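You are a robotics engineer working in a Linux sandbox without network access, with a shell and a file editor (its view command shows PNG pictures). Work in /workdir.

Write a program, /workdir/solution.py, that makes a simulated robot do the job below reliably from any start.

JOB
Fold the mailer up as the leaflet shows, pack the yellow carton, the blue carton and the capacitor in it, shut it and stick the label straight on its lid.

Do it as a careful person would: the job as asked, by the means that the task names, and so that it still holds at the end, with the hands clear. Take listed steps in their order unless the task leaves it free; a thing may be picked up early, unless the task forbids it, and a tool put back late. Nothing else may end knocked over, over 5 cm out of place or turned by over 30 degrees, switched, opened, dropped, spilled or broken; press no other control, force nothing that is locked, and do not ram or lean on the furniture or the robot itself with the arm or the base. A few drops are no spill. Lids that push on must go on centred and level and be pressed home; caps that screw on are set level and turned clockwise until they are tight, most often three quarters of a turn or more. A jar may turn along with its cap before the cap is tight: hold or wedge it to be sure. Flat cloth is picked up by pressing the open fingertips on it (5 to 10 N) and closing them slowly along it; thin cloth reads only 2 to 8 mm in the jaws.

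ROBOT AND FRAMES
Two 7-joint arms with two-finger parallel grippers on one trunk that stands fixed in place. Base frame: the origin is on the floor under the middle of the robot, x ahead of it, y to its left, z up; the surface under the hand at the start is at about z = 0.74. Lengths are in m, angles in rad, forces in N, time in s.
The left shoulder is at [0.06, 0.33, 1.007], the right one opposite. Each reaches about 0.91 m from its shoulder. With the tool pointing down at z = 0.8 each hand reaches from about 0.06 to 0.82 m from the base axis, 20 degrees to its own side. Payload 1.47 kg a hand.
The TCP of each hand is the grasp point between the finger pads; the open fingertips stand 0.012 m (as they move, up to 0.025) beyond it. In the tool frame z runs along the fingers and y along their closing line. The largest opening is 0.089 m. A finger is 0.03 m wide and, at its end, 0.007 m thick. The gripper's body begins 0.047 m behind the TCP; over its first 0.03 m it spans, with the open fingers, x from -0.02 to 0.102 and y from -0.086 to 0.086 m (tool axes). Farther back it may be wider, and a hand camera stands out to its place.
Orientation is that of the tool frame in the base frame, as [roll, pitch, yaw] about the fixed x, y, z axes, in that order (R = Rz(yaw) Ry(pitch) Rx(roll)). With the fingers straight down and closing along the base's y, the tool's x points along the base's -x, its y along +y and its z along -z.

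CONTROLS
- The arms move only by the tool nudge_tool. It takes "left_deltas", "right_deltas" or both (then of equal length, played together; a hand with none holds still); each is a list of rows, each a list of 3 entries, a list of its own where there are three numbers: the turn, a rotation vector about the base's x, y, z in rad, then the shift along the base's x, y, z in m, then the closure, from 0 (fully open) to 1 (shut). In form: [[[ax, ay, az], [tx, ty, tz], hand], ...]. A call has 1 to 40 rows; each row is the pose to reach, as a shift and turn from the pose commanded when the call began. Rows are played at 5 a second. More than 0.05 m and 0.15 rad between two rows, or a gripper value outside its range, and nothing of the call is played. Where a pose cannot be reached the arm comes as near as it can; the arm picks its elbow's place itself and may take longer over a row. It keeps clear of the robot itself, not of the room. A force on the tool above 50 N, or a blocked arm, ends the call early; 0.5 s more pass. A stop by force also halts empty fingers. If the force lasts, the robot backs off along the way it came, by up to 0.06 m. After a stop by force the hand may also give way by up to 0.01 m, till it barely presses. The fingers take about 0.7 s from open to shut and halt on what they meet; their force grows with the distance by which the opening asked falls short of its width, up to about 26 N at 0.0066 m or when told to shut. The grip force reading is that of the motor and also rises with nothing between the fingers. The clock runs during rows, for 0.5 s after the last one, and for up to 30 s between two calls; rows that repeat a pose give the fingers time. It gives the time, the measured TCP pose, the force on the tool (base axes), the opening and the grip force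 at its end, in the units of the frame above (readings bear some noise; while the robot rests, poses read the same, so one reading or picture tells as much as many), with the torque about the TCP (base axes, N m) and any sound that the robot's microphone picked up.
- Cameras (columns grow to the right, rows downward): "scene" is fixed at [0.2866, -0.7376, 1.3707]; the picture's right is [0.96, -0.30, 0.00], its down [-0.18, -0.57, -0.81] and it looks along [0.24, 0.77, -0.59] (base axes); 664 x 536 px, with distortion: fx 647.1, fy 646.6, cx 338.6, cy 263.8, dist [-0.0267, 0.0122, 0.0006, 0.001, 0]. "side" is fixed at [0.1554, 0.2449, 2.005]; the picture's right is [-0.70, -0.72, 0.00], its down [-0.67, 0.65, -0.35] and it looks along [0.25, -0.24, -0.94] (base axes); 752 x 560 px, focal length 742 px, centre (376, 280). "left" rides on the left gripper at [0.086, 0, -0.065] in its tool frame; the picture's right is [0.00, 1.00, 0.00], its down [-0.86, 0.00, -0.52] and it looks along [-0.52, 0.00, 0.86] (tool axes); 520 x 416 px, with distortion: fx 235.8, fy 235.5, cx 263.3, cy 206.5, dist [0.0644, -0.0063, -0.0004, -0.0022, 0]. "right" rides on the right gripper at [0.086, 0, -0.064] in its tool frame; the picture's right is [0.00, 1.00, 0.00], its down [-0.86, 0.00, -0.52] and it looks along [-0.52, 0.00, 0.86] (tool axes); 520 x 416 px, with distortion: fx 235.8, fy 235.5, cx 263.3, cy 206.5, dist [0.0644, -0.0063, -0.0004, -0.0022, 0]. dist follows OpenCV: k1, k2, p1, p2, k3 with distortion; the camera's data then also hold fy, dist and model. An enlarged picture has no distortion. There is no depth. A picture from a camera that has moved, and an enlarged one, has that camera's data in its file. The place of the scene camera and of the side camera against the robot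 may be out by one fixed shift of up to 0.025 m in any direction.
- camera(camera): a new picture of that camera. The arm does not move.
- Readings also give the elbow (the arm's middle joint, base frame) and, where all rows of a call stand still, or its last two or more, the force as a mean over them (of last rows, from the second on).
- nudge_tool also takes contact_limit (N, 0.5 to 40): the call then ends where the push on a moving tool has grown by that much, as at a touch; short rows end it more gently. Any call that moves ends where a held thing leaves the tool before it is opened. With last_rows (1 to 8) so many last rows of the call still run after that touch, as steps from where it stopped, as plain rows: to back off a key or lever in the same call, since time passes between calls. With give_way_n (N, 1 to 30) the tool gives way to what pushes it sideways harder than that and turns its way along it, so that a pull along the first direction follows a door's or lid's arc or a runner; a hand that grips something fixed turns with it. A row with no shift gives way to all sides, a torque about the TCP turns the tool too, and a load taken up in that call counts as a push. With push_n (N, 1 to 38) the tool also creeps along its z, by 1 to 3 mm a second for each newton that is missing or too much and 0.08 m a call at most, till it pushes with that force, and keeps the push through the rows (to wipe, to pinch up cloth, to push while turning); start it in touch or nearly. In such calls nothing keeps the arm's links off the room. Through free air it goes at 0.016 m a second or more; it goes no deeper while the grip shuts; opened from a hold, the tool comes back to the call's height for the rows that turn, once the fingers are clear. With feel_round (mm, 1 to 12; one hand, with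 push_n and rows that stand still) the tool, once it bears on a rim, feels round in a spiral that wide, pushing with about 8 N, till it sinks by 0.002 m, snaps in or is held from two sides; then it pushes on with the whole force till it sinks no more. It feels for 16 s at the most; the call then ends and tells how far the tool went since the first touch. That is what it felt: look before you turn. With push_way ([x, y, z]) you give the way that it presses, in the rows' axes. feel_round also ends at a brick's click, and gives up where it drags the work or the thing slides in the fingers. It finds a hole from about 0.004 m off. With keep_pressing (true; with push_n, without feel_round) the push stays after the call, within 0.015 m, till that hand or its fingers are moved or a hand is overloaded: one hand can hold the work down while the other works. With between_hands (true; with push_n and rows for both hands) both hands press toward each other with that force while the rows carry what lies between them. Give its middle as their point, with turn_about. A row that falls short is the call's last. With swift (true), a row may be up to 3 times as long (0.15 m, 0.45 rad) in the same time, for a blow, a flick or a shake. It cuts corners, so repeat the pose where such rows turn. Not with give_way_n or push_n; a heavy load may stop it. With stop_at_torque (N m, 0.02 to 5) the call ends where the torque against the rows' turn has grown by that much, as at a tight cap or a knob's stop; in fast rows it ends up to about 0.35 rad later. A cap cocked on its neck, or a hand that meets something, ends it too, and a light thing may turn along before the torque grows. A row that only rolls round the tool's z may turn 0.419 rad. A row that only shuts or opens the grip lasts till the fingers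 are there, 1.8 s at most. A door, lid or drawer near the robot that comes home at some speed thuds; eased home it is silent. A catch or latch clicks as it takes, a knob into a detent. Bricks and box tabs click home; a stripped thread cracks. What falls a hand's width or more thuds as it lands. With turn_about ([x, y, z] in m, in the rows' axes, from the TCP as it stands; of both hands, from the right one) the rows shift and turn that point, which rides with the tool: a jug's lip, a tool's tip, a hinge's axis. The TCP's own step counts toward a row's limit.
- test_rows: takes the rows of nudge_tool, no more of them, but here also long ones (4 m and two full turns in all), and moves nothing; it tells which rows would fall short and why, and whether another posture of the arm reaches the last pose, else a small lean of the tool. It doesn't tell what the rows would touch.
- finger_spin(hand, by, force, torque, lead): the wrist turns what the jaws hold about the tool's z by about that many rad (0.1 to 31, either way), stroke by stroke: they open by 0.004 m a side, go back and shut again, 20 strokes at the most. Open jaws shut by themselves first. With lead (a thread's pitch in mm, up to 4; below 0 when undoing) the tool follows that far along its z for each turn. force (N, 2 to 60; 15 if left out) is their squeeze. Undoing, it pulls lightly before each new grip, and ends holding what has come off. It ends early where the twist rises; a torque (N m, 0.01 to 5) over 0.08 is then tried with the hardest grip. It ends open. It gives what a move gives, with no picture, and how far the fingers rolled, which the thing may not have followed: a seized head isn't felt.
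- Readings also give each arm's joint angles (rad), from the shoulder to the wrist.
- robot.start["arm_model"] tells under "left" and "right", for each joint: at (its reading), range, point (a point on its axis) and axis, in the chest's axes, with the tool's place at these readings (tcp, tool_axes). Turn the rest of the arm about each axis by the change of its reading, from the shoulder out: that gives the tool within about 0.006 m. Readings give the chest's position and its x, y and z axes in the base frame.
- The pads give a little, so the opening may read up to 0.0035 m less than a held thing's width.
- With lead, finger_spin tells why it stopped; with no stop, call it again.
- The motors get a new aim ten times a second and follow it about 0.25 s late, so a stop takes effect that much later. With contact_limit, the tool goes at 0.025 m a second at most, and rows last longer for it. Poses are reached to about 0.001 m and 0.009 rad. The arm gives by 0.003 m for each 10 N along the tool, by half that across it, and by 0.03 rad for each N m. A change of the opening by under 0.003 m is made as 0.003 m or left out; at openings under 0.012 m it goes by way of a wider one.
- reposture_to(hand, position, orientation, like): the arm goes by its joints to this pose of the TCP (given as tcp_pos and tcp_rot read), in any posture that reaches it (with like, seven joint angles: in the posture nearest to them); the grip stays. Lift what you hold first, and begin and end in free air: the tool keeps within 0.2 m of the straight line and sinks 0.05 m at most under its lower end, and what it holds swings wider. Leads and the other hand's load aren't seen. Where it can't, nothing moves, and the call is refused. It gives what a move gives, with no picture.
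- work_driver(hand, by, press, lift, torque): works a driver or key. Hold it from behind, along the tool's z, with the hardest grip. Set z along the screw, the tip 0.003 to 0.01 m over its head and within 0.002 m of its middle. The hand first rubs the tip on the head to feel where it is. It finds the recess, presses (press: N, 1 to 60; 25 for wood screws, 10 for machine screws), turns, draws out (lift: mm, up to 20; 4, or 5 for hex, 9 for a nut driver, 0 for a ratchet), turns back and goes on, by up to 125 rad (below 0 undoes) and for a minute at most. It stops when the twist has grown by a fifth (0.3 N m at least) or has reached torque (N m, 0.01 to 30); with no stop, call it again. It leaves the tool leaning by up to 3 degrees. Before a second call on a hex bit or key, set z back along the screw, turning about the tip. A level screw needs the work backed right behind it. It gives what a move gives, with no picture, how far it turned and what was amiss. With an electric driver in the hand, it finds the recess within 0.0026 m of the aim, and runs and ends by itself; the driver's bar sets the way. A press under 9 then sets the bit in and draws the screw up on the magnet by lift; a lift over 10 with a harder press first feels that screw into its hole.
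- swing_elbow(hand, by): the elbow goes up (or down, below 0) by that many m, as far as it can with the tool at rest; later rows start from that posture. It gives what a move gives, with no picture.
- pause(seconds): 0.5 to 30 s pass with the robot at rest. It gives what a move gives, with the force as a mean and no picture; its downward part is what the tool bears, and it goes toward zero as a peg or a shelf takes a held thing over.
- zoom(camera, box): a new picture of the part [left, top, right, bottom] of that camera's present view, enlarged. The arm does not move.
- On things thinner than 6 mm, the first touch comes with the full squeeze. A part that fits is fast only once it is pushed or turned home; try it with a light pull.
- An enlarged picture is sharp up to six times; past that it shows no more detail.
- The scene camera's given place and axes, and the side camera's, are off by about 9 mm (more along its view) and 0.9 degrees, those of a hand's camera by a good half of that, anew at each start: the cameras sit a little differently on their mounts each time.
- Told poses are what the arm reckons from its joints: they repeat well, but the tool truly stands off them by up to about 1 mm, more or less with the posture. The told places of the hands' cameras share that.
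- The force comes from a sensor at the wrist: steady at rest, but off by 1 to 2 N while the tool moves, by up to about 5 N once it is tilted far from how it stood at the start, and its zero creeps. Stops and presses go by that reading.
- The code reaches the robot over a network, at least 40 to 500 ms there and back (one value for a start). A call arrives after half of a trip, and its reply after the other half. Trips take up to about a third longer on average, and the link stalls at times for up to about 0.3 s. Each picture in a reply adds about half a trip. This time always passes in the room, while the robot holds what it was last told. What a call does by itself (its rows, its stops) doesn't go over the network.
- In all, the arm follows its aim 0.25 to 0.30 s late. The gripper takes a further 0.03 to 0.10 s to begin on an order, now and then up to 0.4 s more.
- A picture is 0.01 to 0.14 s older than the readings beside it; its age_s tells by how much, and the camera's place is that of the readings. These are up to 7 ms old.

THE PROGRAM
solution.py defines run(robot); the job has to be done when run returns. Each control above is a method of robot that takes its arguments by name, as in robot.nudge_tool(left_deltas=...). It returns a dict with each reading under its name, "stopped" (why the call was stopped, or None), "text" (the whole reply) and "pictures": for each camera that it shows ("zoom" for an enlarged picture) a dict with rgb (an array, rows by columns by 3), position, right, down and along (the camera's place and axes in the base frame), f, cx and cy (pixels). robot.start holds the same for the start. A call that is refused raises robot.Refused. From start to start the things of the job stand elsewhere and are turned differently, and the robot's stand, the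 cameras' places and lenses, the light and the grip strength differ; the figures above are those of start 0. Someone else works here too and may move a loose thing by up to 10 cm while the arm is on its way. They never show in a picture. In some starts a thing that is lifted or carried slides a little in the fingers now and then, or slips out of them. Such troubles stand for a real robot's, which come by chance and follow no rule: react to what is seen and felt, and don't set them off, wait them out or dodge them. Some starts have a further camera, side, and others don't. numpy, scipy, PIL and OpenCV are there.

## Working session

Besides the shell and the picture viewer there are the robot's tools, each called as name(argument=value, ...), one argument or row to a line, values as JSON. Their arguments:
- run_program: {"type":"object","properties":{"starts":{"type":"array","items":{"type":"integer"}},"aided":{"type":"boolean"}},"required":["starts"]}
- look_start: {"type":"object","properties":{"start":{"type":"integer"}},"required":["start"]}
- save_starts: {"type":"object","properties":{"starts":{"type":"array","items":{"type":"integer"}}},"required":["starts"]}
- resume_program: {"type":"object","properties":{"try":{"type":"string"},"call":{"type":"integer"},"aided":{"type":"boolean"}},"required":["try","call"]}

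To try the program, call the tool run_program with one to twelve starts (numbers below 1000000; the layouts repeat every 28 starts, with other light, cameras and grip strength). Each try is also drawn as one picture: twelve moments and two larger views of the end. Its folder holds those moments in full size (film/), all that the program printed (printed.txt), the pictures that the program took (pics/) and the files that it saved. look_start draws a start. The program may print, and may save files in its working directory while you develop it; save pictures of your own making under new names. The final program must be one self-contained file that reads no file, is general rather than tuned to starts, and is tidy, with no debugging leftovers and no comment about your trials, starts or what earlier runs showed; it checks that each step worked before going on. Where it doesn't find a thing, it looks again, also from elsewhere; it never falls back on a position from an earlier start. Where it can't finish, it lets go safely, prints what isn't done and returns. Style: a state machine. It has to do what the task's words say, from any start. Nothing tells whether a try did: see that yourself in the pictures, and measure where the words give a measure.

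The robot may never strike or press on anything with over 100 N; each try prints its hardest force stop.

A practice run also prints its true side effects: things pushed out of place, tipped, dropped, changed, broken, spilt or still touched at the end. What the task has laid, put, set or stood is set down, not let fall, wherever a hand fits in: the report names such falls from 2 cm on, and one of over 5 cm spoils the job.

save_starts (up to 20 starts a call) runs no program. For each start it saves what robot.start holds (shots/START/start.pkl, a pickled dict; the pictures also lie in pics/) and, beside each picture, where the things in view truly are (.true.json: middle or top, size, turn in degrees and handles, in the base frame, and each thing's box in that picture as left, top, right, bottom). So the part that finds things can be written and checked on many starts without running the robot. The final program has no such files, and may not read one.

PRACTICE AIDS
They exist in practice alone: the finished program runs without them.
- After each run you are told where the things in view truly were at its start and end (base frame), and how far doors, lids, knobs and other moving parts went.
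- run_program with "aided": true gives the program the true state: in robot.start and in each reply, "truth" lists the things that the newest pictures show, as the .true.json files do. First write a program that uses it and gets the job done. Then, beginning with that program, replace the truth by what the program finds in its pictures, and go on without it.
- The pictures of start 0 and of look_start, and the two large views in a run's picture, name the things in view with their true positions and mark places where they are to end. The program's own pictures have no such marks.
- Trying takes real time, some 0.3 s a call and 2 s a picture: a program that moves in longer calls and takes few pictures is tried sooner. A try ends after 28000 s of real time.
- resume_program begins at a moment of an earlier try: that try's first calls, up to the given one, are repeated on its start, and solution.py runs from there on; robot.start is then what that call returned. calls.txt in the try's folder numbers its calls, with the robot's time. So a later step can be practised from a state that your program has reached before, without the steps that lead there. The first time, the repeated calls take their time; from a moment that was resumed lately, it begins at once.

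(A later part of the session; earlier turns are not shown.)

```bash
cd /workdir; cat dev/motion.py
```

```text
import re

import cv2
import numpy as np
from scipy.spatial.transform import Rotation

# Lengths are in mm and angles in degrees; metres and radians appear only at the robot's interface.
HANDS = ('left', 'right')
SIDES = {'left': -1, 'right': 1}
OTHER = {'left': 'right', 'right': 'left'}
TABLE_Z = 740.0
FULL_GAP = 89.0
UP = np.array([0.0, 0.0, 1.0])
LEFT_TOOL, TOUCHED = 'left the tool', 'as much as was asked'


def sin(a):
    return np.sin(np.radians(a))


def cos(a):
    return np.cos(np.radians(a))


def wrap(a):
    return (a + 180.0) % 360.0 - 180.0


def unit(v):
    v = np.asarray(v, float)
    return v / np.linalg.norm(v)


def turn(vector):
    """Rotation matrix of a rotation vector in degrees."""
    return cv2.Rodrigues(np.radians(np.asarray(vector, float)))[0]


def yaw_matrix(a):
    return np.array([[cos(a), -sin(a), 0.0], [sin(a), cos(a), 0.0], [0.0, 0.0, 1.0]])


def tip_reach(gap):
    """How far the fingertips stand beyond the TCP at this opening."""
    return np.sqrt(55.0 ** 2 - (gap / 2 - 9.0) ** 2) - 29.9


def spin_and_lean(axes, near):
    """Splits a hand's orientation into its lean and the spin that lies closest to `near`."""
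    back = -axes[:, 2]
    lean = back[:2] / max(np.hypot(*back[:2]), 1e-9) * np.degrees(np.arccos(np.clip(back[2], -1, 1)))
    level = turn([lean[1], -lean[0], 0]) @ axes
    return near + wrap(np.degrees(np.arctan2(level[1, 0], level[0, 0])) - near), lean


class Pose:
    """A hand's pose: where its working point is, how it is turned and how far it is open.

    spin is the bearing of the hand's camera and is not wrapped, so that it also tells which way
    round the wrist has to roll. lean is the tilt of the hand's body, as a horizontal vector.
    point is the working point in tool axes, from the middle between the fingertips.
    """

    def __init__(self, at, spin, lean=(0, 0), gap=0.0, point=(0, 0, 0)):
        self.at = np.array(at, float)
        self.spin = float(spin)
        self.lean = np.array(lean, float)
        self.gap = float(gap)
        self.point = np.array(point, float)

    @property
    def axes(self):
        return turn([-self.lean[1], self.lean[0], 0]) @ yaw_matrix(self.spin) @ np.diag([1.0, -1.0, -1.0])

    @property
    def tcp(self):
        return self.at - self.axes @ (self.point + UP * tip_reach(self.gap))

    def but(self, **changes):
        return Pose(**{**vars(self), **changes})

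    def moved(self, shift):
        return self.but(at=self.at + shift)

    def about(self, point):
        """The same pose, described by another working point."""
        return self.but(at=self.at + self.axes @ (np.asarray(point) - self.point), point=point)

    def turned(self, vector, centre):
        """The pose swung by a rotation vector round a point."""
        spin, lean = spin_and_lean(turn(vector) @ self.axes, self.spin)
        return self.but(at=centre + turn(vector) @ (self.at - centre), spin=spin, lean=lean)

    def toward(self, other, share):
        return Pose(**{k: v + (getattr(other, k) - v) * share for k, v in vars(self).items()})


class Frame:
    """A frame that lies on the table."""

    def __init__(self, x, y, yaw, z=TABLE_Z):
        self.origin = np.array([x, y, z], float)
        self.yaw = wrap(float(yaw))
        self.axes = yaw_matrix(yaw)

    def world(self, p):
        return self.origin + np.asarray(p, float) @ self.axes.T

    def local(self, p):
        return (np.asarray(p, float) - self.origin) @ self.axes

    def pose(self, at, spin, lean=(0, 0), gap=0.0, point=(0, 0, 0)):
        return Pose(self.world(at), spin + self.yaw, self.axes[:2, :2] @ lean, gap, point)


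class Setback(Exception):
    """A step has not gone as it should. `redo` names an earlier state to go back to."""

    def __init__(self, reason, redo=None):
        super().__init__(reason)
        self.redo = redo


class OutOfReach(Setback):
    """An arm does not get to a pose from the posture that it is in."""


def check(condition, complaint, redo=None):
    if not condition:
        raise Setback(complaint, redo)


def shoulder(hand):
    return np.array([60.0, -330.0 * SIDES[hand], 1007.0])


def heading(hand, point):
    way = point - shoulder(hand)
    return np.degrees(np.arctan2(way[..., 1], way[..., 0]))


def overreach(hand, tip, pointing):
    """By how much a fingertip's place and direction lie beyond what the arm reaches with ease."""
    wrist = tip - 271 * pointing - shoulder(hand)
    along = (wrist * pointing).sum(-1)
    across = np.sqrt(np.maximum((wrist ** 2).sum(-1) - along ** 2, 0))
    return np.maximum(np.hypot(along, across - 76) - 622, 0)


def within_reach(hand, pose):
    """The pose, drawn toward the shoulder if the arm would be stretched there."""
    tip = pose.about((0, 0, 0)).at
    inward = unit((shoulder(hand) - tip) * [1, 1, 0])
    return pose.moved(inward * 1.3 * overreach(hand, tip - 15 * inward, pose.axes[:, 2]))


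def easy_spin(hand, spin, at, limit=150.0):
    """The spin nearest to this one that keeps the wrist's roll away from its stops."""
    middle = heading(hand, at)
    return float(np.clip(spin, middle - limit, middle + limit))


class Arms:
    """Moves the two hands through lists of poses and keeps the latest readings."""

    def __init__(self, robot):
        self.robot = robot
        self.reply = robot.start
        self.aim, self.bearing, self.clicks = {}, {}, 0
        for hand in HANDS:
            self.aim[hand] = self.measured(hand)

    def gap(self, hand):
        return 1000 * self.reply[hand + '_finger_gap']

    def force(self, hand):
        return np.array(self.reply.get(hand + '_mean force', self.reply[hand + '_force']))

    def measured(self, hand):
        axes = Rotation.from_euler('xyz', self.reply[hand + '_tcp_rot']).as_matrix()
        tcp = 1000 * np.array(self.reply[hand + '_tcp_pos'])
        near = heading(hand, tcp) - SIDES[hand] * np.degrees(self.reply[hand + '_joint angles'][6])
        gap = np.clip(self.gap(hand), 0, FULL_GAP)
        return Pose(tcp + axes[:, 2] * tip_reach(gap), *spin_and_lean(axes, near), gap)

    def resync(self, hand):
        """Take the measured pose as the commanded one, keeping the opening that was asked for."""
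        old, now = self.aim[hand], self.measured(hand)
        tip = now.tcp + now.axes[:, 2] * tip_reach(old.gap)
        self.aim[hand] = now.but(at=tip, gap=old.gap).about(old.point)

    def awkward(self, hand, elbow):
        """Whether the shoulder has wound itself up, or the elbow is not on the side that is wanted."""
        swing, raised, twist = np.degrees(self.reply[hand + '_joint angles'][:3])
        return max(abs(swing - 20), abs(twist)) > 105 or elbow != 0 and elbow * sin(raised) * sin(twist) < 0.3

    def reposture(self, hand, pose, elbow=0):
        """Go to a pose with the elbow up (0), out to the side (1) or in toward the chest (-1)."""
        way, s = heading(hand, pose.at), SIDES[hand]
        like = [s * way + 70 * elbow, -15 - 25 * abs(elbow), -55 * elbow, 124, -32 * elbow, 77, s * (way - pose.spin) + 28 * elbow]
        try:
            self.reply = self.robot.reposture_to(hand=hand, position=(pose.tcp / 1000).tolist(), like=np.radians(like).tolist(),
                                                 orientation=Rotation.from_matrix(pose.axes).as_euler('xyz').tolist())
        except self.robot.Refused:
            return
        self.resync(hand)
        check(not self.reply['stopped'], self.reply['stopped'])

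    def rows(self, paths, step, swing):
        here = {hand: self.aim[hand] for hand in paths}
        rows = {hand: [] for hand in paths}
        for k in range(max(map(len, paths.values()))):
            goal = {hand: path[min(k, len(path) - 1)] for hand, path in paths.items()}
            count = 1
            for hand, b in goal.items():
                a = here[hand] = here[hand].about(b.point)
                angle = abs(b.spin - a.spin) + np.linalg.norm(b.lean - a.lean)
                way = np.linalg.norm(b.at - a.at) + np.radians(angle) * np.linalg.norm(b.tcp - b.at)
                only_rolls = np.linalg.norm(b.tcp - a.tcp) + np.linalg.norm(b.lean - a.lean) < 1e-3
                count = max(count, abs(b.spin - a.spin) / 23 if only_rolls else max(way / step, angle / swing))
            count = int(np.ceil(count - 1e-6))
            for hand, b in goal.items():
                rows[hand] += [here[hand].toward(b, (i + 1) / count) for i in range(count)]
            here = goal
        return rows

    def deltas(self, hand, poses):
        start = self.aim[hand]
        return [[Rotation.from_matrix(p.axes @ start.axes.T).as_rotvec().tolist(),
                 ((p.tcp - start.tcp) / 1000).tolist(), float(np.clip(1 - p.gap / FULL_GAP, 0, 1))] for p in poses]

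    def attempt(self, paths, step=36.0, swing=8.0, dwell=1, **options):
        """Play a list of poses for each hand named. Gives the reason of a stop and the rows that are left."""
        rows = self.rows(paths, step, swing)
        count = max(map(len, rows.values()))
        for k in range(0, count + dwell, 40):
            part = {hand: (r + r[-1:] * dwell)[k:k + 40] for hand, r in rows.items()}
            self.reply = self.robot.nudge_tool(**{h + '_deltas': self.deltas(h, r) for h, r in part.items()}, **options)
            self.aim.update({hand: r[-1] for hand, r in part.items()})
            self.clicks += self.reply['text'].count('click')
            stop = self.reply['stopped'] or ' '.join(re.findall(r'.*short by.*', self.reply['text']))
            if stop:
                row = re.search(r'row (\d+)', stop)
                done = min(k + (int(row.group(1)) if row else 1), count) - 1
                self.aim.update({hand: r[done] for hand, r in rows.items()})
                for hand in HANDS:
                    if hand + ' hand' in stop or self.reply['stopped'] and (hand in paths or LEFT_TOOL not in stop):
                        self.resync(hand)
                return stop, {hand: r[done + (not self.reply['stopped']):] for hand, r in rows.items()}
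        return None, {}

    def move(self, paths, carrying=False, leeway=6.0, **options):
        """Move each hand named to a pose or through a list of poses. Tells whether a touch has ended the move.

        Any other stop is a setback, but for card that slips off an empty hand, or a row that is short by under `leeway`.
        """
        paths = {hand: path if isinstance(path, list) else [path] for hand, path in paths.items()}
        for _ in range(16):
            if not paths:
                return False
            stop, paths = self.attempt(paths, **options)
            if not stop or TOUCHED in stop:
                return bool(stop)
            if self.reply['stopped'] and (carrying or LEFT_TOOL not in stop):
                self.bearing.clear()
                break
            if any(max(1000 * float(way), 60 * float(angle)) > leeway
                   for way, angle in re.findall(r'short by ([\d.]+) m and ([\d.]+) rad', stop)):
                break
            if not all(paths.values()):
                return False
        raise Setback(stop) if self.reply['stopped'] else OutOfReach(stop)

    def misses(self, hand, poses):
        """How many steps of a path the arm would fall short of, from the posture that it is in."""
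        rows = self.rows({hand: poses}, 900, 100)[hand]
        rows = [rows[k] for k in np.unique(np.linspace(0, len(rows) - 1, 40).round().astype(int))]
        text = self.robot.test_rows(**{hand + '_deltas': self.deltas(hand, rows)})['text']
        return sum(len(numbers.split(',')) for numbers in re.findall(r'fall short: row ([\d, ]+)', text))

    def bear(self, hand, force):
        """Press straight down and keep pressing. The shift makes up for the arm's sideways give."""
        shift = unit((shoulder(hand) - self.aim[hand].at) * [1, 1, 0]) * 0.3 * force
        self.move({hand: self.aim[hand].moved(shift)}, step=1.2, dwell=6,
                  push_n=force, push_way=[0, 0, -1], keep_pressing=True)
        self.bearing[hand] = shift, force

    def ease(self, hand):
        """Take the pressure off without dragging what lies under the hand."""
        if hand in self.bearing:
            shift, force = self.bearing.pop(hand)
            self.move({hand: self.aim[hand].moved(UP * 0.65 * force - shift)}, step=6)
            self.resync(hand)

    def wait(self, seconds):
        self.reply = self.robot.pause(seconds=seconds)
```

```bash
cd /workdir; sed -n 1,420p dev/job.py
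```

```text
# ---------------------------------------------------------------- the job
FLOOR = Frame(0, 0, 0)
# Each state: what it achieves, the method that does it, and that method's arguments.
STATES = {
    'survey': ('find the things on the table', 'survey'),
    'align': ('lay the blank out in front of the robot', 'align'),
    'crease': ('raise the front and the back wall off the table', 'start_creases'),
    'lid': ('raise the lid off the table', 'raise_lid'),
    'back': ('fold the back wall up', 'fold_back'),
    'front': ('fold the front wall up', 'fold_front'),
    'right ears': ('fold the right ears in', 'fold_ears', 'right'),
    'left ears': ('fold the left ears in', 'fold_ears', 'left'),
    'left side': ('raise the left side', 'raise_side', 'left'),
    'left lock': ('roll the left side wall in', 'roll_side', 'left'),
    'right side': ('raise the right side', 'raise_side', 'right'),
    'right lock': ('roll the right side wall in', 'roll_side', 'right'),
    'yellow': ('pack the yellow carton', 'pack', 'yellow carton', -47.5),
    'blue': ('pack the blue carton', 'pack', 'blue carton', 45.0),
    'capacitor': ('pack the capacitor', 'pack', 'capacitor', -2.0),
    'contents': ('see that all three things lie in the mailer', 'check_contents'),
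    'right wing': ('fold the right wing in', 'fold_wing', 'right'),
    'left wing': ('fold the left wing in', 'fold_wing', 'left'),
    'tuck': ('fold the tuck flap in', 'fold_tuck'),
    'shut': ('shut the lid', 'shut_lid'),
    'peel': ('take the label off its feeder', 'peel_label'),
    'stick': ('stick the label straight on the lid', 'stick_label'),
    'smooth': ('press the label down', 'smooth_label'),
    'inspect': ('see the lid shut and the label straight on it', 'inspect')}
TRIES = 6
# How far from the mailer's middle the items may reach without meeting a wing or the tuck flap.
ROOM_INSIDE = 71.0, 46.0


class Job:
    def __init__(self, robot):
        self.robot = robot
        self.arms = Arms(robot)
        self.eyes = Eyes(robot, self.arms)
        self.place = Frame(470, 0, -90)
        self.mailer = self.table = self.label = self.hold = None
        self.items, self.working, self.unsure, self.aside = {}, (), False, {}

    def run(self, state='survey'):
        order, failures = list(STATES), dict.fromkeys(STATES, 0)
        while state:
            try:
                self.enter(state)
                state = dict(zip(order, order[1:])).get(state)
            except (Setback, self.robot.Refused) as trouble:
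                print(f'{state}: {trouble}')
                failures[state] += 1
                self.withdraw()
                if failures[state] >= TRIES:
                    print('Not done:', '; '.join(STATES[name][0] for name in order[order.index(state):]))
                    return
                state = getattr(trouble, 'redo', None) or state
        print('The mailer is folded, packed, shut and labelled.')

    def enter(self, state):
        _, method, *arguments = STATES[state]
        if self.unsure and state != 'survey':
            self.look({name: self.mailer.angles[name] for name in self.working})
        self.working, self.unsure, self.aside = (), False, {}
        getattr(self, method)(*arguments)

    # ------------------------------------------------------------ getting about
    def resting(self, hand, spin, gap=0.0):
        at = self.place.world((SIDES[hand] * (230 + self.aside.get(hand, 0)), -80, 260))
        return Pose(at, easy_spin(hand, spin, at), gap=gap)

    def way_to(self, hand, path):
        """A path, reached by way of the hand's resting place, where the wrist rolls."""
        return [self.resting(hand, pose.spin, path[0].gap) for pose in (self.arms.aim[hand], path[0])] + path

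    def loitering(self, busy):
        """Paths that take the other hands, if they are in free air, to their resting places."""
        return {hand: [self.resting(hand, now.spin)] for hand, now in self.arms.aim.items()
                if hand not in busy and now.at[2] > TABLE_Z + 200 and np.linalg.norm(now.at - self.resting(hand, now.spin).at) > 40}

    def set_elbow(self, hand, spin, elbow):
        self.rest(hand, *self.loitering([hand]))
        self.arms.reposture(hand, self.resting(hand, spin), elbow)

    def travel(self, paths, **options):
        """From free air along the given paths."""
        for hand, path in paths.items():
            if self.arms.awkward(hand, 0):
                self.set_elbow(hand, path[0].spin, 0)
        self.arms.move({**self.loitering(paths), **{hand: self.way_to(hand, path) for hand, path in paths.items()}}, **options)

    def approach(self, hand, path, work=(), elbow=0, **options):
        """From free air along a path, with the elbow placed so that the arm also gets through the poses of its work."""
        arms, misses = self.arms, {}
        if SIDES[hand] * (path[-1].spin - heading(hand, path[-1].at)) > 122:
            elbow = 1
        arms.move(self.loitering([hand]))
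        for side in dict.fromkeys((elbow, 0, 1, -1)):
            if misses or arms.awkward(hand, side):
                self.set_elbow(hand, path[0].spin, side)
            misses[side] = arms.misses(hand, self.way_to(hand, [*path, *work]))
            if not misses[side]:
                break
        if min(misses, key=misses.get) != side:
            self.set_elbow(hand, path[0].spin, min(misses, key=misses.get))
        arms.move({hand: self.way_to(hand, path)}, **options)

    def view_from(self, poses):
        self.travel({hand: [within_reach(hand, pose)] for hand, pose in poses.items()}, leeway=60)

    def rest(self, *hands):
        poses = {hand: self.resting(hand, self.arms.aim[hand].spin) for hand in hands}
        try:
            self.arms.move(poses)
        except OutOfReach:
            for hand, pose in poses.items():
                self.arms.reposture(hand, pose)

    def rise(self, hand):
        pose = self.arms.aim[hand]
        self.arms.move({hand: within_reach(hand, pose.moved(UP * max(TABLE_Z + 240 - pose.at[2], 0)))}, leeway=40)

    def along(self, u, v, z):
        return self.mailer.frame.axes @ (u, v, z)

    def back_out(self, hand):
        """Let go of whatever is between the fingers, draw them out lengthwise and go up."""
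        arms = self.arms
        arms.ease(hand)
        pose = arms.aim[hand]
        if arms.gap(hand) > pose.gap + 1.2:
            pose = pose.but(gap=min(arms.gap(hand) + (10 if arms.gap(hand) > 20 else 30), FULL_GAP))
            arms.move({hand: pose})
        if pose.at[2] < TABLE_Z + 230:
            try:
                arms.move({hand: pose.moved(-45 * pose.axes[:, 2])}, leeway=20)
            except OutOfReach:
                arms.move({hand: arms.aim[hand].moved(UP * 45).but(lean=(0, 0))}, leeway=20)
            self.rise(hand)
        self.rest(hand)

    def withdraw(self):
        """Take both hands away from the work after a setback, the holding one last."""
        for hand in sorted(HANDS, key=lambda h: bool(self.hold) and h == self.hold[0]):
            for _ in range(3):
                try:
                    self.back_out(hand)
                    break
                except (Setback, self.robot.Refused):
                    self.arms.resync(hand)
        self.hold, self.unsure = None, True

    # ------------------------------------------------------------ holding the mailer
    def release(self):
        if self.hold:
            self.back_out(self.hold[0])
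            self.hold = None

    def pin(self, hand, pose, force):
        self.approach(hand, [pose.moved(UP * z) for z in (110, 30, 14, 8, 4, 1.5)])
        self.arms.bear(hand, force)

    def hold_side_panel(self):
        if self.hold != ('right', 'panel'):
            self.release()
            self.hold = 'right', 'panel'
            self.pin('right', pin_pose(self.mailer, 165, 0, AWAY, (15, 0)), 26)

    def hold_rim(self):
        if self.hold != ('right', 'rim'):
            if self.astray():
                self.hold_wall('right', 'side')
            self.release()
            self.hold = 'right', 'rim'
            self.pin('right', rim_pose(self.mailer), 11)
            self.look()

    def astray(self):
        frame = self.mailer.frame
        return np.linalg.norm(frame.origin - self.place.origin) > 35 or abs(wrap(frame.yaw - self.place.yaw)) > 10

    def hold_wall(self, hand, wall):
        """Grip the front or a side wall, draw the mailer back to its place if it has strayed, and press it down."""
        if self.hold == (hand, wall):
            return
        self.release()
        arms, self.hold = self.arms, (hand, wall)
        pose = wall_pose(self.mailer, hand, wall)
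        above = pose.moved(-40 * pose.axes[:, 2])
        self.approach(hand, [within_reach(hand, above.moved(UP * 90)), above, pose])
        arms.move({hand: pose.but(gap=0)})
        check(abs(arms.gap(hand) - (10.5 if wall == 'side' else 3.5)) < 2.5, f'the fingers are not on the {wall} wall')
        if self.astray():
            self.mailer = Mailer(self.place, self.mailer.angles)
            arms.move({hand: wall_pose(self.mailer, hand, wall).but(gap=0)}, step=8, swing=3)
        arms.bear(hand, 12)
        self.assume({'front': 88})
        self.look(facing=wall == 'front')

    # ------------------------------------------------------------ looking
    def station(self, hand, target, distance, facing):
        s = SIDES[hand]
        tilt, spin = ((s * 8, -20), FACING[hand] - s * 28) if facing else ((s * 38, -12), OUTWARD[hand])
        return self.eyes.aimed(hand, target, self.place.axes[:2, :2] @ tilt, distance, spin + self.place.yaw)

    def look(self, expected=(), slack=4.0, facing=False):
        """Measure the mailer with the free hands' cameras. `expected` guesses at folds that have changed."""
        expected = dict(expected)
        guess = self.mailer.folded(expected)
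        hands = [hand for hand in HANDS if not self.hold or hand != self.hold[0]]
        for slack, give in ((slack, 3.0), (30.0, 15.0), (6.0, 8.0), (30.0, 15.0), (6.0, 8.0)):
            flat = guess.angles['back'] < 60
            target = guess.frame.world(MIDDLE if flat else (0, 15, 50))
            self.view_from({hand: self.station(hand, target, 400 if flat else 345, facing) for hand in hands})
            views = [self.eyes.shoot(hand, guess.solids(), 15 + 5 * slack) for hand in hands]
            creases = {**dict.fromkeys(guess.springy(), give), **dict.fromkeys(expected, 30.0)}
            seen, fit = fit_mailer(views, guess, slack, creases)
            if slack > 20:
                guess = Mailer(seen.frame, guess.angles)
            elif fit.support > 0.5:
                self.mailer = seen
                return seen.angles
        raise Setback('the mailer does not look as it should')

    def assume(self, angles):
        self.mailer = self.mailer.folded(angles)

    def overview(self, stations):
        views = []
        for x, y, z, lean in stations:
            self.arms.move({hand: FLOOR.pose((x, -s * y, z), s * 180, (lean, 0)) for hand, s in SIDES.items()})
            views += [self.eyes.shoot(hand) for hand in HANDS]
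        return views

    def look_at_label(self):
        for distance in (210, 340, 210):
            at = self.label.frame.origin
            spin = heading('right', at) - 60
            self.view_from({'right': self.eyes.aimed('right', at, (-8, -8), distance, spin, FULL_GAP)})
            views = [self.eyes.shoot('right', self.label.solids(), 0.45 * distance)]
            label, fit = fit_item(views, 'label', find_label(views)[1], 8)
            if fit.support > 0.6:
                moved, self.label = np.linalg.norm(label.frame.origin - at), label
                if distance == 210 and moved < 45:
                    return
        raise Setback('the label is not to be seen on its feeder')

    def survey(self):
        for hand, s in SIDES.items():
            self.arms.reposture(hand, FLOOR.pose((380, -s * 200, 350), s * 180, gap=FULL_GAP))
        views = []
        for stations in (((340, 200, 350, 6), (560, 200, 330, -10)), ((420, 330, 380, 0), (520, 110, 380, -8))):
            views += self.overview(stations)
            found = [find_blank(views), find_label(views)] + [find_item(views, name, IN_REACH) for name in ITEMS]
            if min(score for score, _ in found) > 0.35:
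                break
        else:
            raise Setback('not all the things of the job are to be seen')
        self.mailer, self.label, *items = (thing for _, thing in found)
        self.view_from({hand: self.eyes.aimed(hand, self.mailer.frame.world(MIDDLE), (-12, -36 * s), 440, -90 * s)
                        for hand, s in SIDES.items()})
        views += [self.eyes.shoot(hand, self.mailer.solids(), 50) for hand in HANDS]
        self.mailer, self.eyes.errors, fit = calibrate(views, self.mailer)
        check(fit.support > 0.75, 'the pictures of the blank disagree')
        for view in views:
            view.correct(self.eyes.errors[view.hand])
        self.items = {name: fit_item(views[:-2], name, item, 8)[0] for name, item in zip(ITEMS, items)}
        self.look_at_label()
        things = [self.mailer, *self.items.values()]
        nearest = min([self.mailer.frame.world(MIDDLE)[0]] + [item.frame.origin[0] for item in self.items.values()])
        clutter = find_clutter(views[:-2], [solid for thing in things for solid in thing.solids()])
        self.table = Table(find_table_edge(views[:-2], nearest - 15), clutter, self.label)
        self.place = self.table.work_place(self.mailer, list(self.items.values()))

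    def search(self, name, hand):
        """Look for an item from high up, at first round where it was, then all over the table."""
        at = self.items[name].frame.origin
        for target, radius in ((at, 190), (self.place.world((SIDES[hand] * 220, 100, 0)), 900)):
            views = []
            for tilt, spin in (((-18, 0), -130), ((-5, 22), 90)):
                self.view_from({hand: self.eyes.aimed(hand, target, np.multiply(tilt, (1, -SIDES[hand])), 370, -spin * SIDES[hand])})
                views.append(self.eyes.shoot(hand))
            score, item = find_item(views, name, IN_REACH & (np.linalg.norm(GRID - at[:2], axis=2) < radius))
            if score > 0.35:
                self.items[name] = fit_item(views, name, item, 8)[0]
                return
        raise Setback(f'the {name} is not to be seen')

    # ------------------------------------------------------------ moving items
    def others(self, name):
        return [item for other, item in self.items.items() if other != name]

    def tall_room(self):
        return distance_to(cells_of([s[:, :2] for s in self.mailer.solids() if s[:, 2].max() > TABLE_Z + 40], (0, 0, 0)))

    def fetch(self, name, for_packing, shallow=False):
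        """Take hold of an item. Gives the hand, and whether the item can go into the mailer like that."""
        hands = HANDS
        for _ in range(5):
            believed = self.items[name]
            grasps = {h: self.table.grasp(h, believed, self.others(name), self.tall_room(), for_packing) for h in hands}
            across = {h: lack(SIDES[h] * self.place.local(believed.frame.origin)[0], 0) for h in hands}
            hand = min(hands, key=lambda h: grasps[h][0] + 0.25 * across[h])
            (_, pose, packable), hands, self.aside = grasps[hand], [hand], {OTHER[hand]: min(across[hand], 200)}
            near = pose.moved(-82 * pose.axes[:, 2])
            onward = [pose, pose.moved(UP * 27)] + (self.way_inside(hand, pose, 0, 10) if for_packing and packable else [])
            self.approach(hand, [within_reach(hand, near.moved(UP * 155)), near], onward, leeway=25)
            self.items[name], fit = fit_item([self.eyes.shoot(hand, believed.solids(), 45)], name, believed, 8)
            shift = (self.items[name].frame.origin - believed.frame.origin)[:2]
            swing = wrap(self.items[name].frame.yaw - believed.frame.yaw)
            if fit.support > 0.35 and np.linalg.norm(shift) < 14 and abs(swing) < 15:
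                break
            self.rise(hand)
            if fit.support <= 0.35:
                self.search(name, hand)
        else:
            raise Setback(f'the {name} is not where it is expected')
        width, pose = pose.gap - 16, pose.turned(UP * swing, pose.at).moved([*shift, 2.5 * shallow])
        self.arms.move({hand: pose.moved(UP * 32)}, step=18)
        check(not self.arms.move({hand: pose}, step=5, contact_limit=8), f'a finger has met something at the {name}')
        self.arms.move({hand: pose.but(gap=width - 7)})
        check(abs(self.arms.gap(hand) - width + 1) < 4, f'the {name} is not between the fingers')
        return hand, packable

    def put_down(self, name, hand, goal, way_in=()):
        """Carry the item low over the table, along `way_in` if there is one, and set it down. If stopped, put it back."""
        arms, item, start, width = self.arms, self.items[name], self.arms.aim[hand], self.arms.gap(hand)
        lifted = start.moved(UP * 27)
        way = [lifted, *self.table.carry_way(hand, lifted, [*way_in, goal][0], self.tall_room()), *way_in]
        try:
            arms.move({hand: way}, carrying=True, step=24)
            check(abs(arms.gap(hand) - width) < 4, f'the {name} has slipped')
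            arms.move({hand: goal}, step=5, contact_limit=5)
            check(arms.aim[hand].at[2] < goal.at[2] + 12, f'something is in the way of the {name}')
        except Setback:
            if abs(arms.gap(hand) - width) < 4:
                passed = np.argmin([np.linalg.norm(pose.at - arms.aim[hand].at) for pose in way])
                arms.move({hand: way[passed::-1]}, carrying=True, step=24)
                arms.move({hand: start}, step=5, contact_limit=5)
            raise
        finally:
            end = arms.aim[hand]
            self.items[name] = self.lying(name, *end.at[:2], item.frame.yaw + end.spin - start.spin)
        arms.move({hand: end.but(gap=width + 6)})
        arms.move({hand: arms.aim[hand].moved(UP * 32)}, step=12)

    def lying(self, name, x, y, yaw):
        on_card = lookup(cells_of([solid[:, :2] for solid in self.mailer.solids()], (0, 0, 0)), np.array([x, y]))
        return Item(Frame(x, y, yaw, TABLE_Z + CARD * on_card), ITEMS[name])

    def set_aside(self, name, hand, taken, near):
        pose = self.arms.aim[hand]
        spot = self.table.parking_place(hand, taken, self.others(name), near)
        down = pose.but(at=np.r_[spot[:2], TABLE_Z + pose.at[2] - self.items[name].frame.origin[2] + 0.5])
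        self.put_down(name, hand, down)
        self.rise(hand)

    def way_inside(self, hand, grasp, u, height):
        """Poses that take an item, held at this height, over a side wall and down to the mailer's floor."""
        s, lean = SIDES[hand], np.linalg.norm(grasp.lean)
        v = 0.7 * lean - 10
        return [self.mailer.frame.pose(np.add(at, UP * height), FACING[hand], (0, -lean), grasp.gap)
                for at in ((s * 175, v - 12, 27), (s * 150, v - 8, 80), (u, v, 80), (u, v, 68), (u, v, CARD + 0.5))]

    def put_in(self, name, u):
        """Carry an item over a side wall and set it down on the mailer's floor."""
        hand, packable = self.fetch(name, True, shallow=abs(u) < 23)
        s, frame, pose = SIDES[hand], self.mailer.frame, self.arms.aim[hand]
        if not packable:
            self.set_aside(name, hand, cells_of([rectangle(360, 260, 0, 30)], frame_values(frame)), frame.world((s * 250, 0, 0)))
            raise Setback(f'the {name} has to be taken anew')
        *way_in, goal = self.way_inside(hand, pose, u, pose.at[2] - self.items[name].frame.origin[2])
        self.put_down(name, hand, goal, way_in)
        return hand

    def reach_in(self, hand, path, **options):
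        """Take the shut fingers into the mailer and along a path of points in its frame."""
        poses = [self.mailer.frame.pose(at, FACING[hand], (0, -6 - max(at[1], 0))) for at in path]
        if self.arms.aim[hand].at[2] > TABLE_Z + 100:
            self.approach(hand, [poses[0].moved(self.along(0, -25, 180))], poses)
        self.arms.move({hand: poses[0].moved(UP * 28)}, step=15)
        check(not self.arms.move({hand: poses[0]}, step=5, contact_limit=6), 'there is no room for the fingers in the mailer')
        self.arms.move({hand: poses}, step=6, **options)
        self.arms.resync(hand)
        self.arms.move({hand: poses[-1].moved(UP * 30)}, step=15)

    def shift_item(self, name, hand, goal):
        """Push an item toward a side wall, which also squares it. Any other way, draw it by its top."""
        frame, item = self.mailer.frame, self.items[name]
        corners = frame.local(item.solids()[0])
        (u, v, _), way = corners.mean(0), np.sign(goal)
        if abs(goal) > 23 and way * (goal - u) > -2 and np.abs(corners[:, 1]).max() < ROOM_INSIDE[1]:
            start, end = u - way * (np.ptp(corners[:, 0]) / 2 + 14), goal - way * (min(item.size[:2]) / 2 + 6.5)
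            self.reach_in(hand, [(a, np.clip(v - 2, -20, 6), 14) for a in (start, end, end - 5 * way)])
        else:
            top, v, near = CARD + item.size[2] + 4, 0.0, np.clip(v, -20, 6) - v
            self.reach_in(hand, [(u, corners[:, 1].mean() + near, top)] * 6 + [(goal, near, top)], push_n=3, push_way=[0, 0, -1])
        self.items[name] = self.lying(name, *frame.world((goal, v, 0))[:2], item.frame.yaw)

    def look_inside(self, name, hand):
        """Measure an item that is believed to lie in the mailer. Gives its corners in the mailer's frame."""
        frame, item = self.mailer.frame, self.items[name]
        if self.arms.aim[hand].at[2] < TABLE_Z + 200:
            self.arms.move({hand: self.arms.aim[hand].moved(self.along(0, -15, 60))})
            self.rise(hand)
        self.view_from({hand: self.eyes.aimed(hand, frame.world((0, -8, 10)), self.along(SIDES[hand] * 8, -5, 0)[:2], 330,
                                              OUTWARD[hand] + frame.yaw, FULL_GAP)})
        views = [self.eyes.shoot(hand, self.mailer.solids()[:1], 70)]
        self.items[name], fit = fit_item(views, name, item, 8)
        if fit.support < 0.3:
            self.search(name, hand)
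        return frame.local(self.items[name].solids()[0])

    def pack(self, name, goal):
        """Set an item down between the side walls, where the hand fits in, and push it on to its place."""
        self.release()
        hand, half = 'left', min(ITEMS[name][:2]) / 2
        if self.near_mailer(name, 60):
            self.look_inside(name, hand)
```

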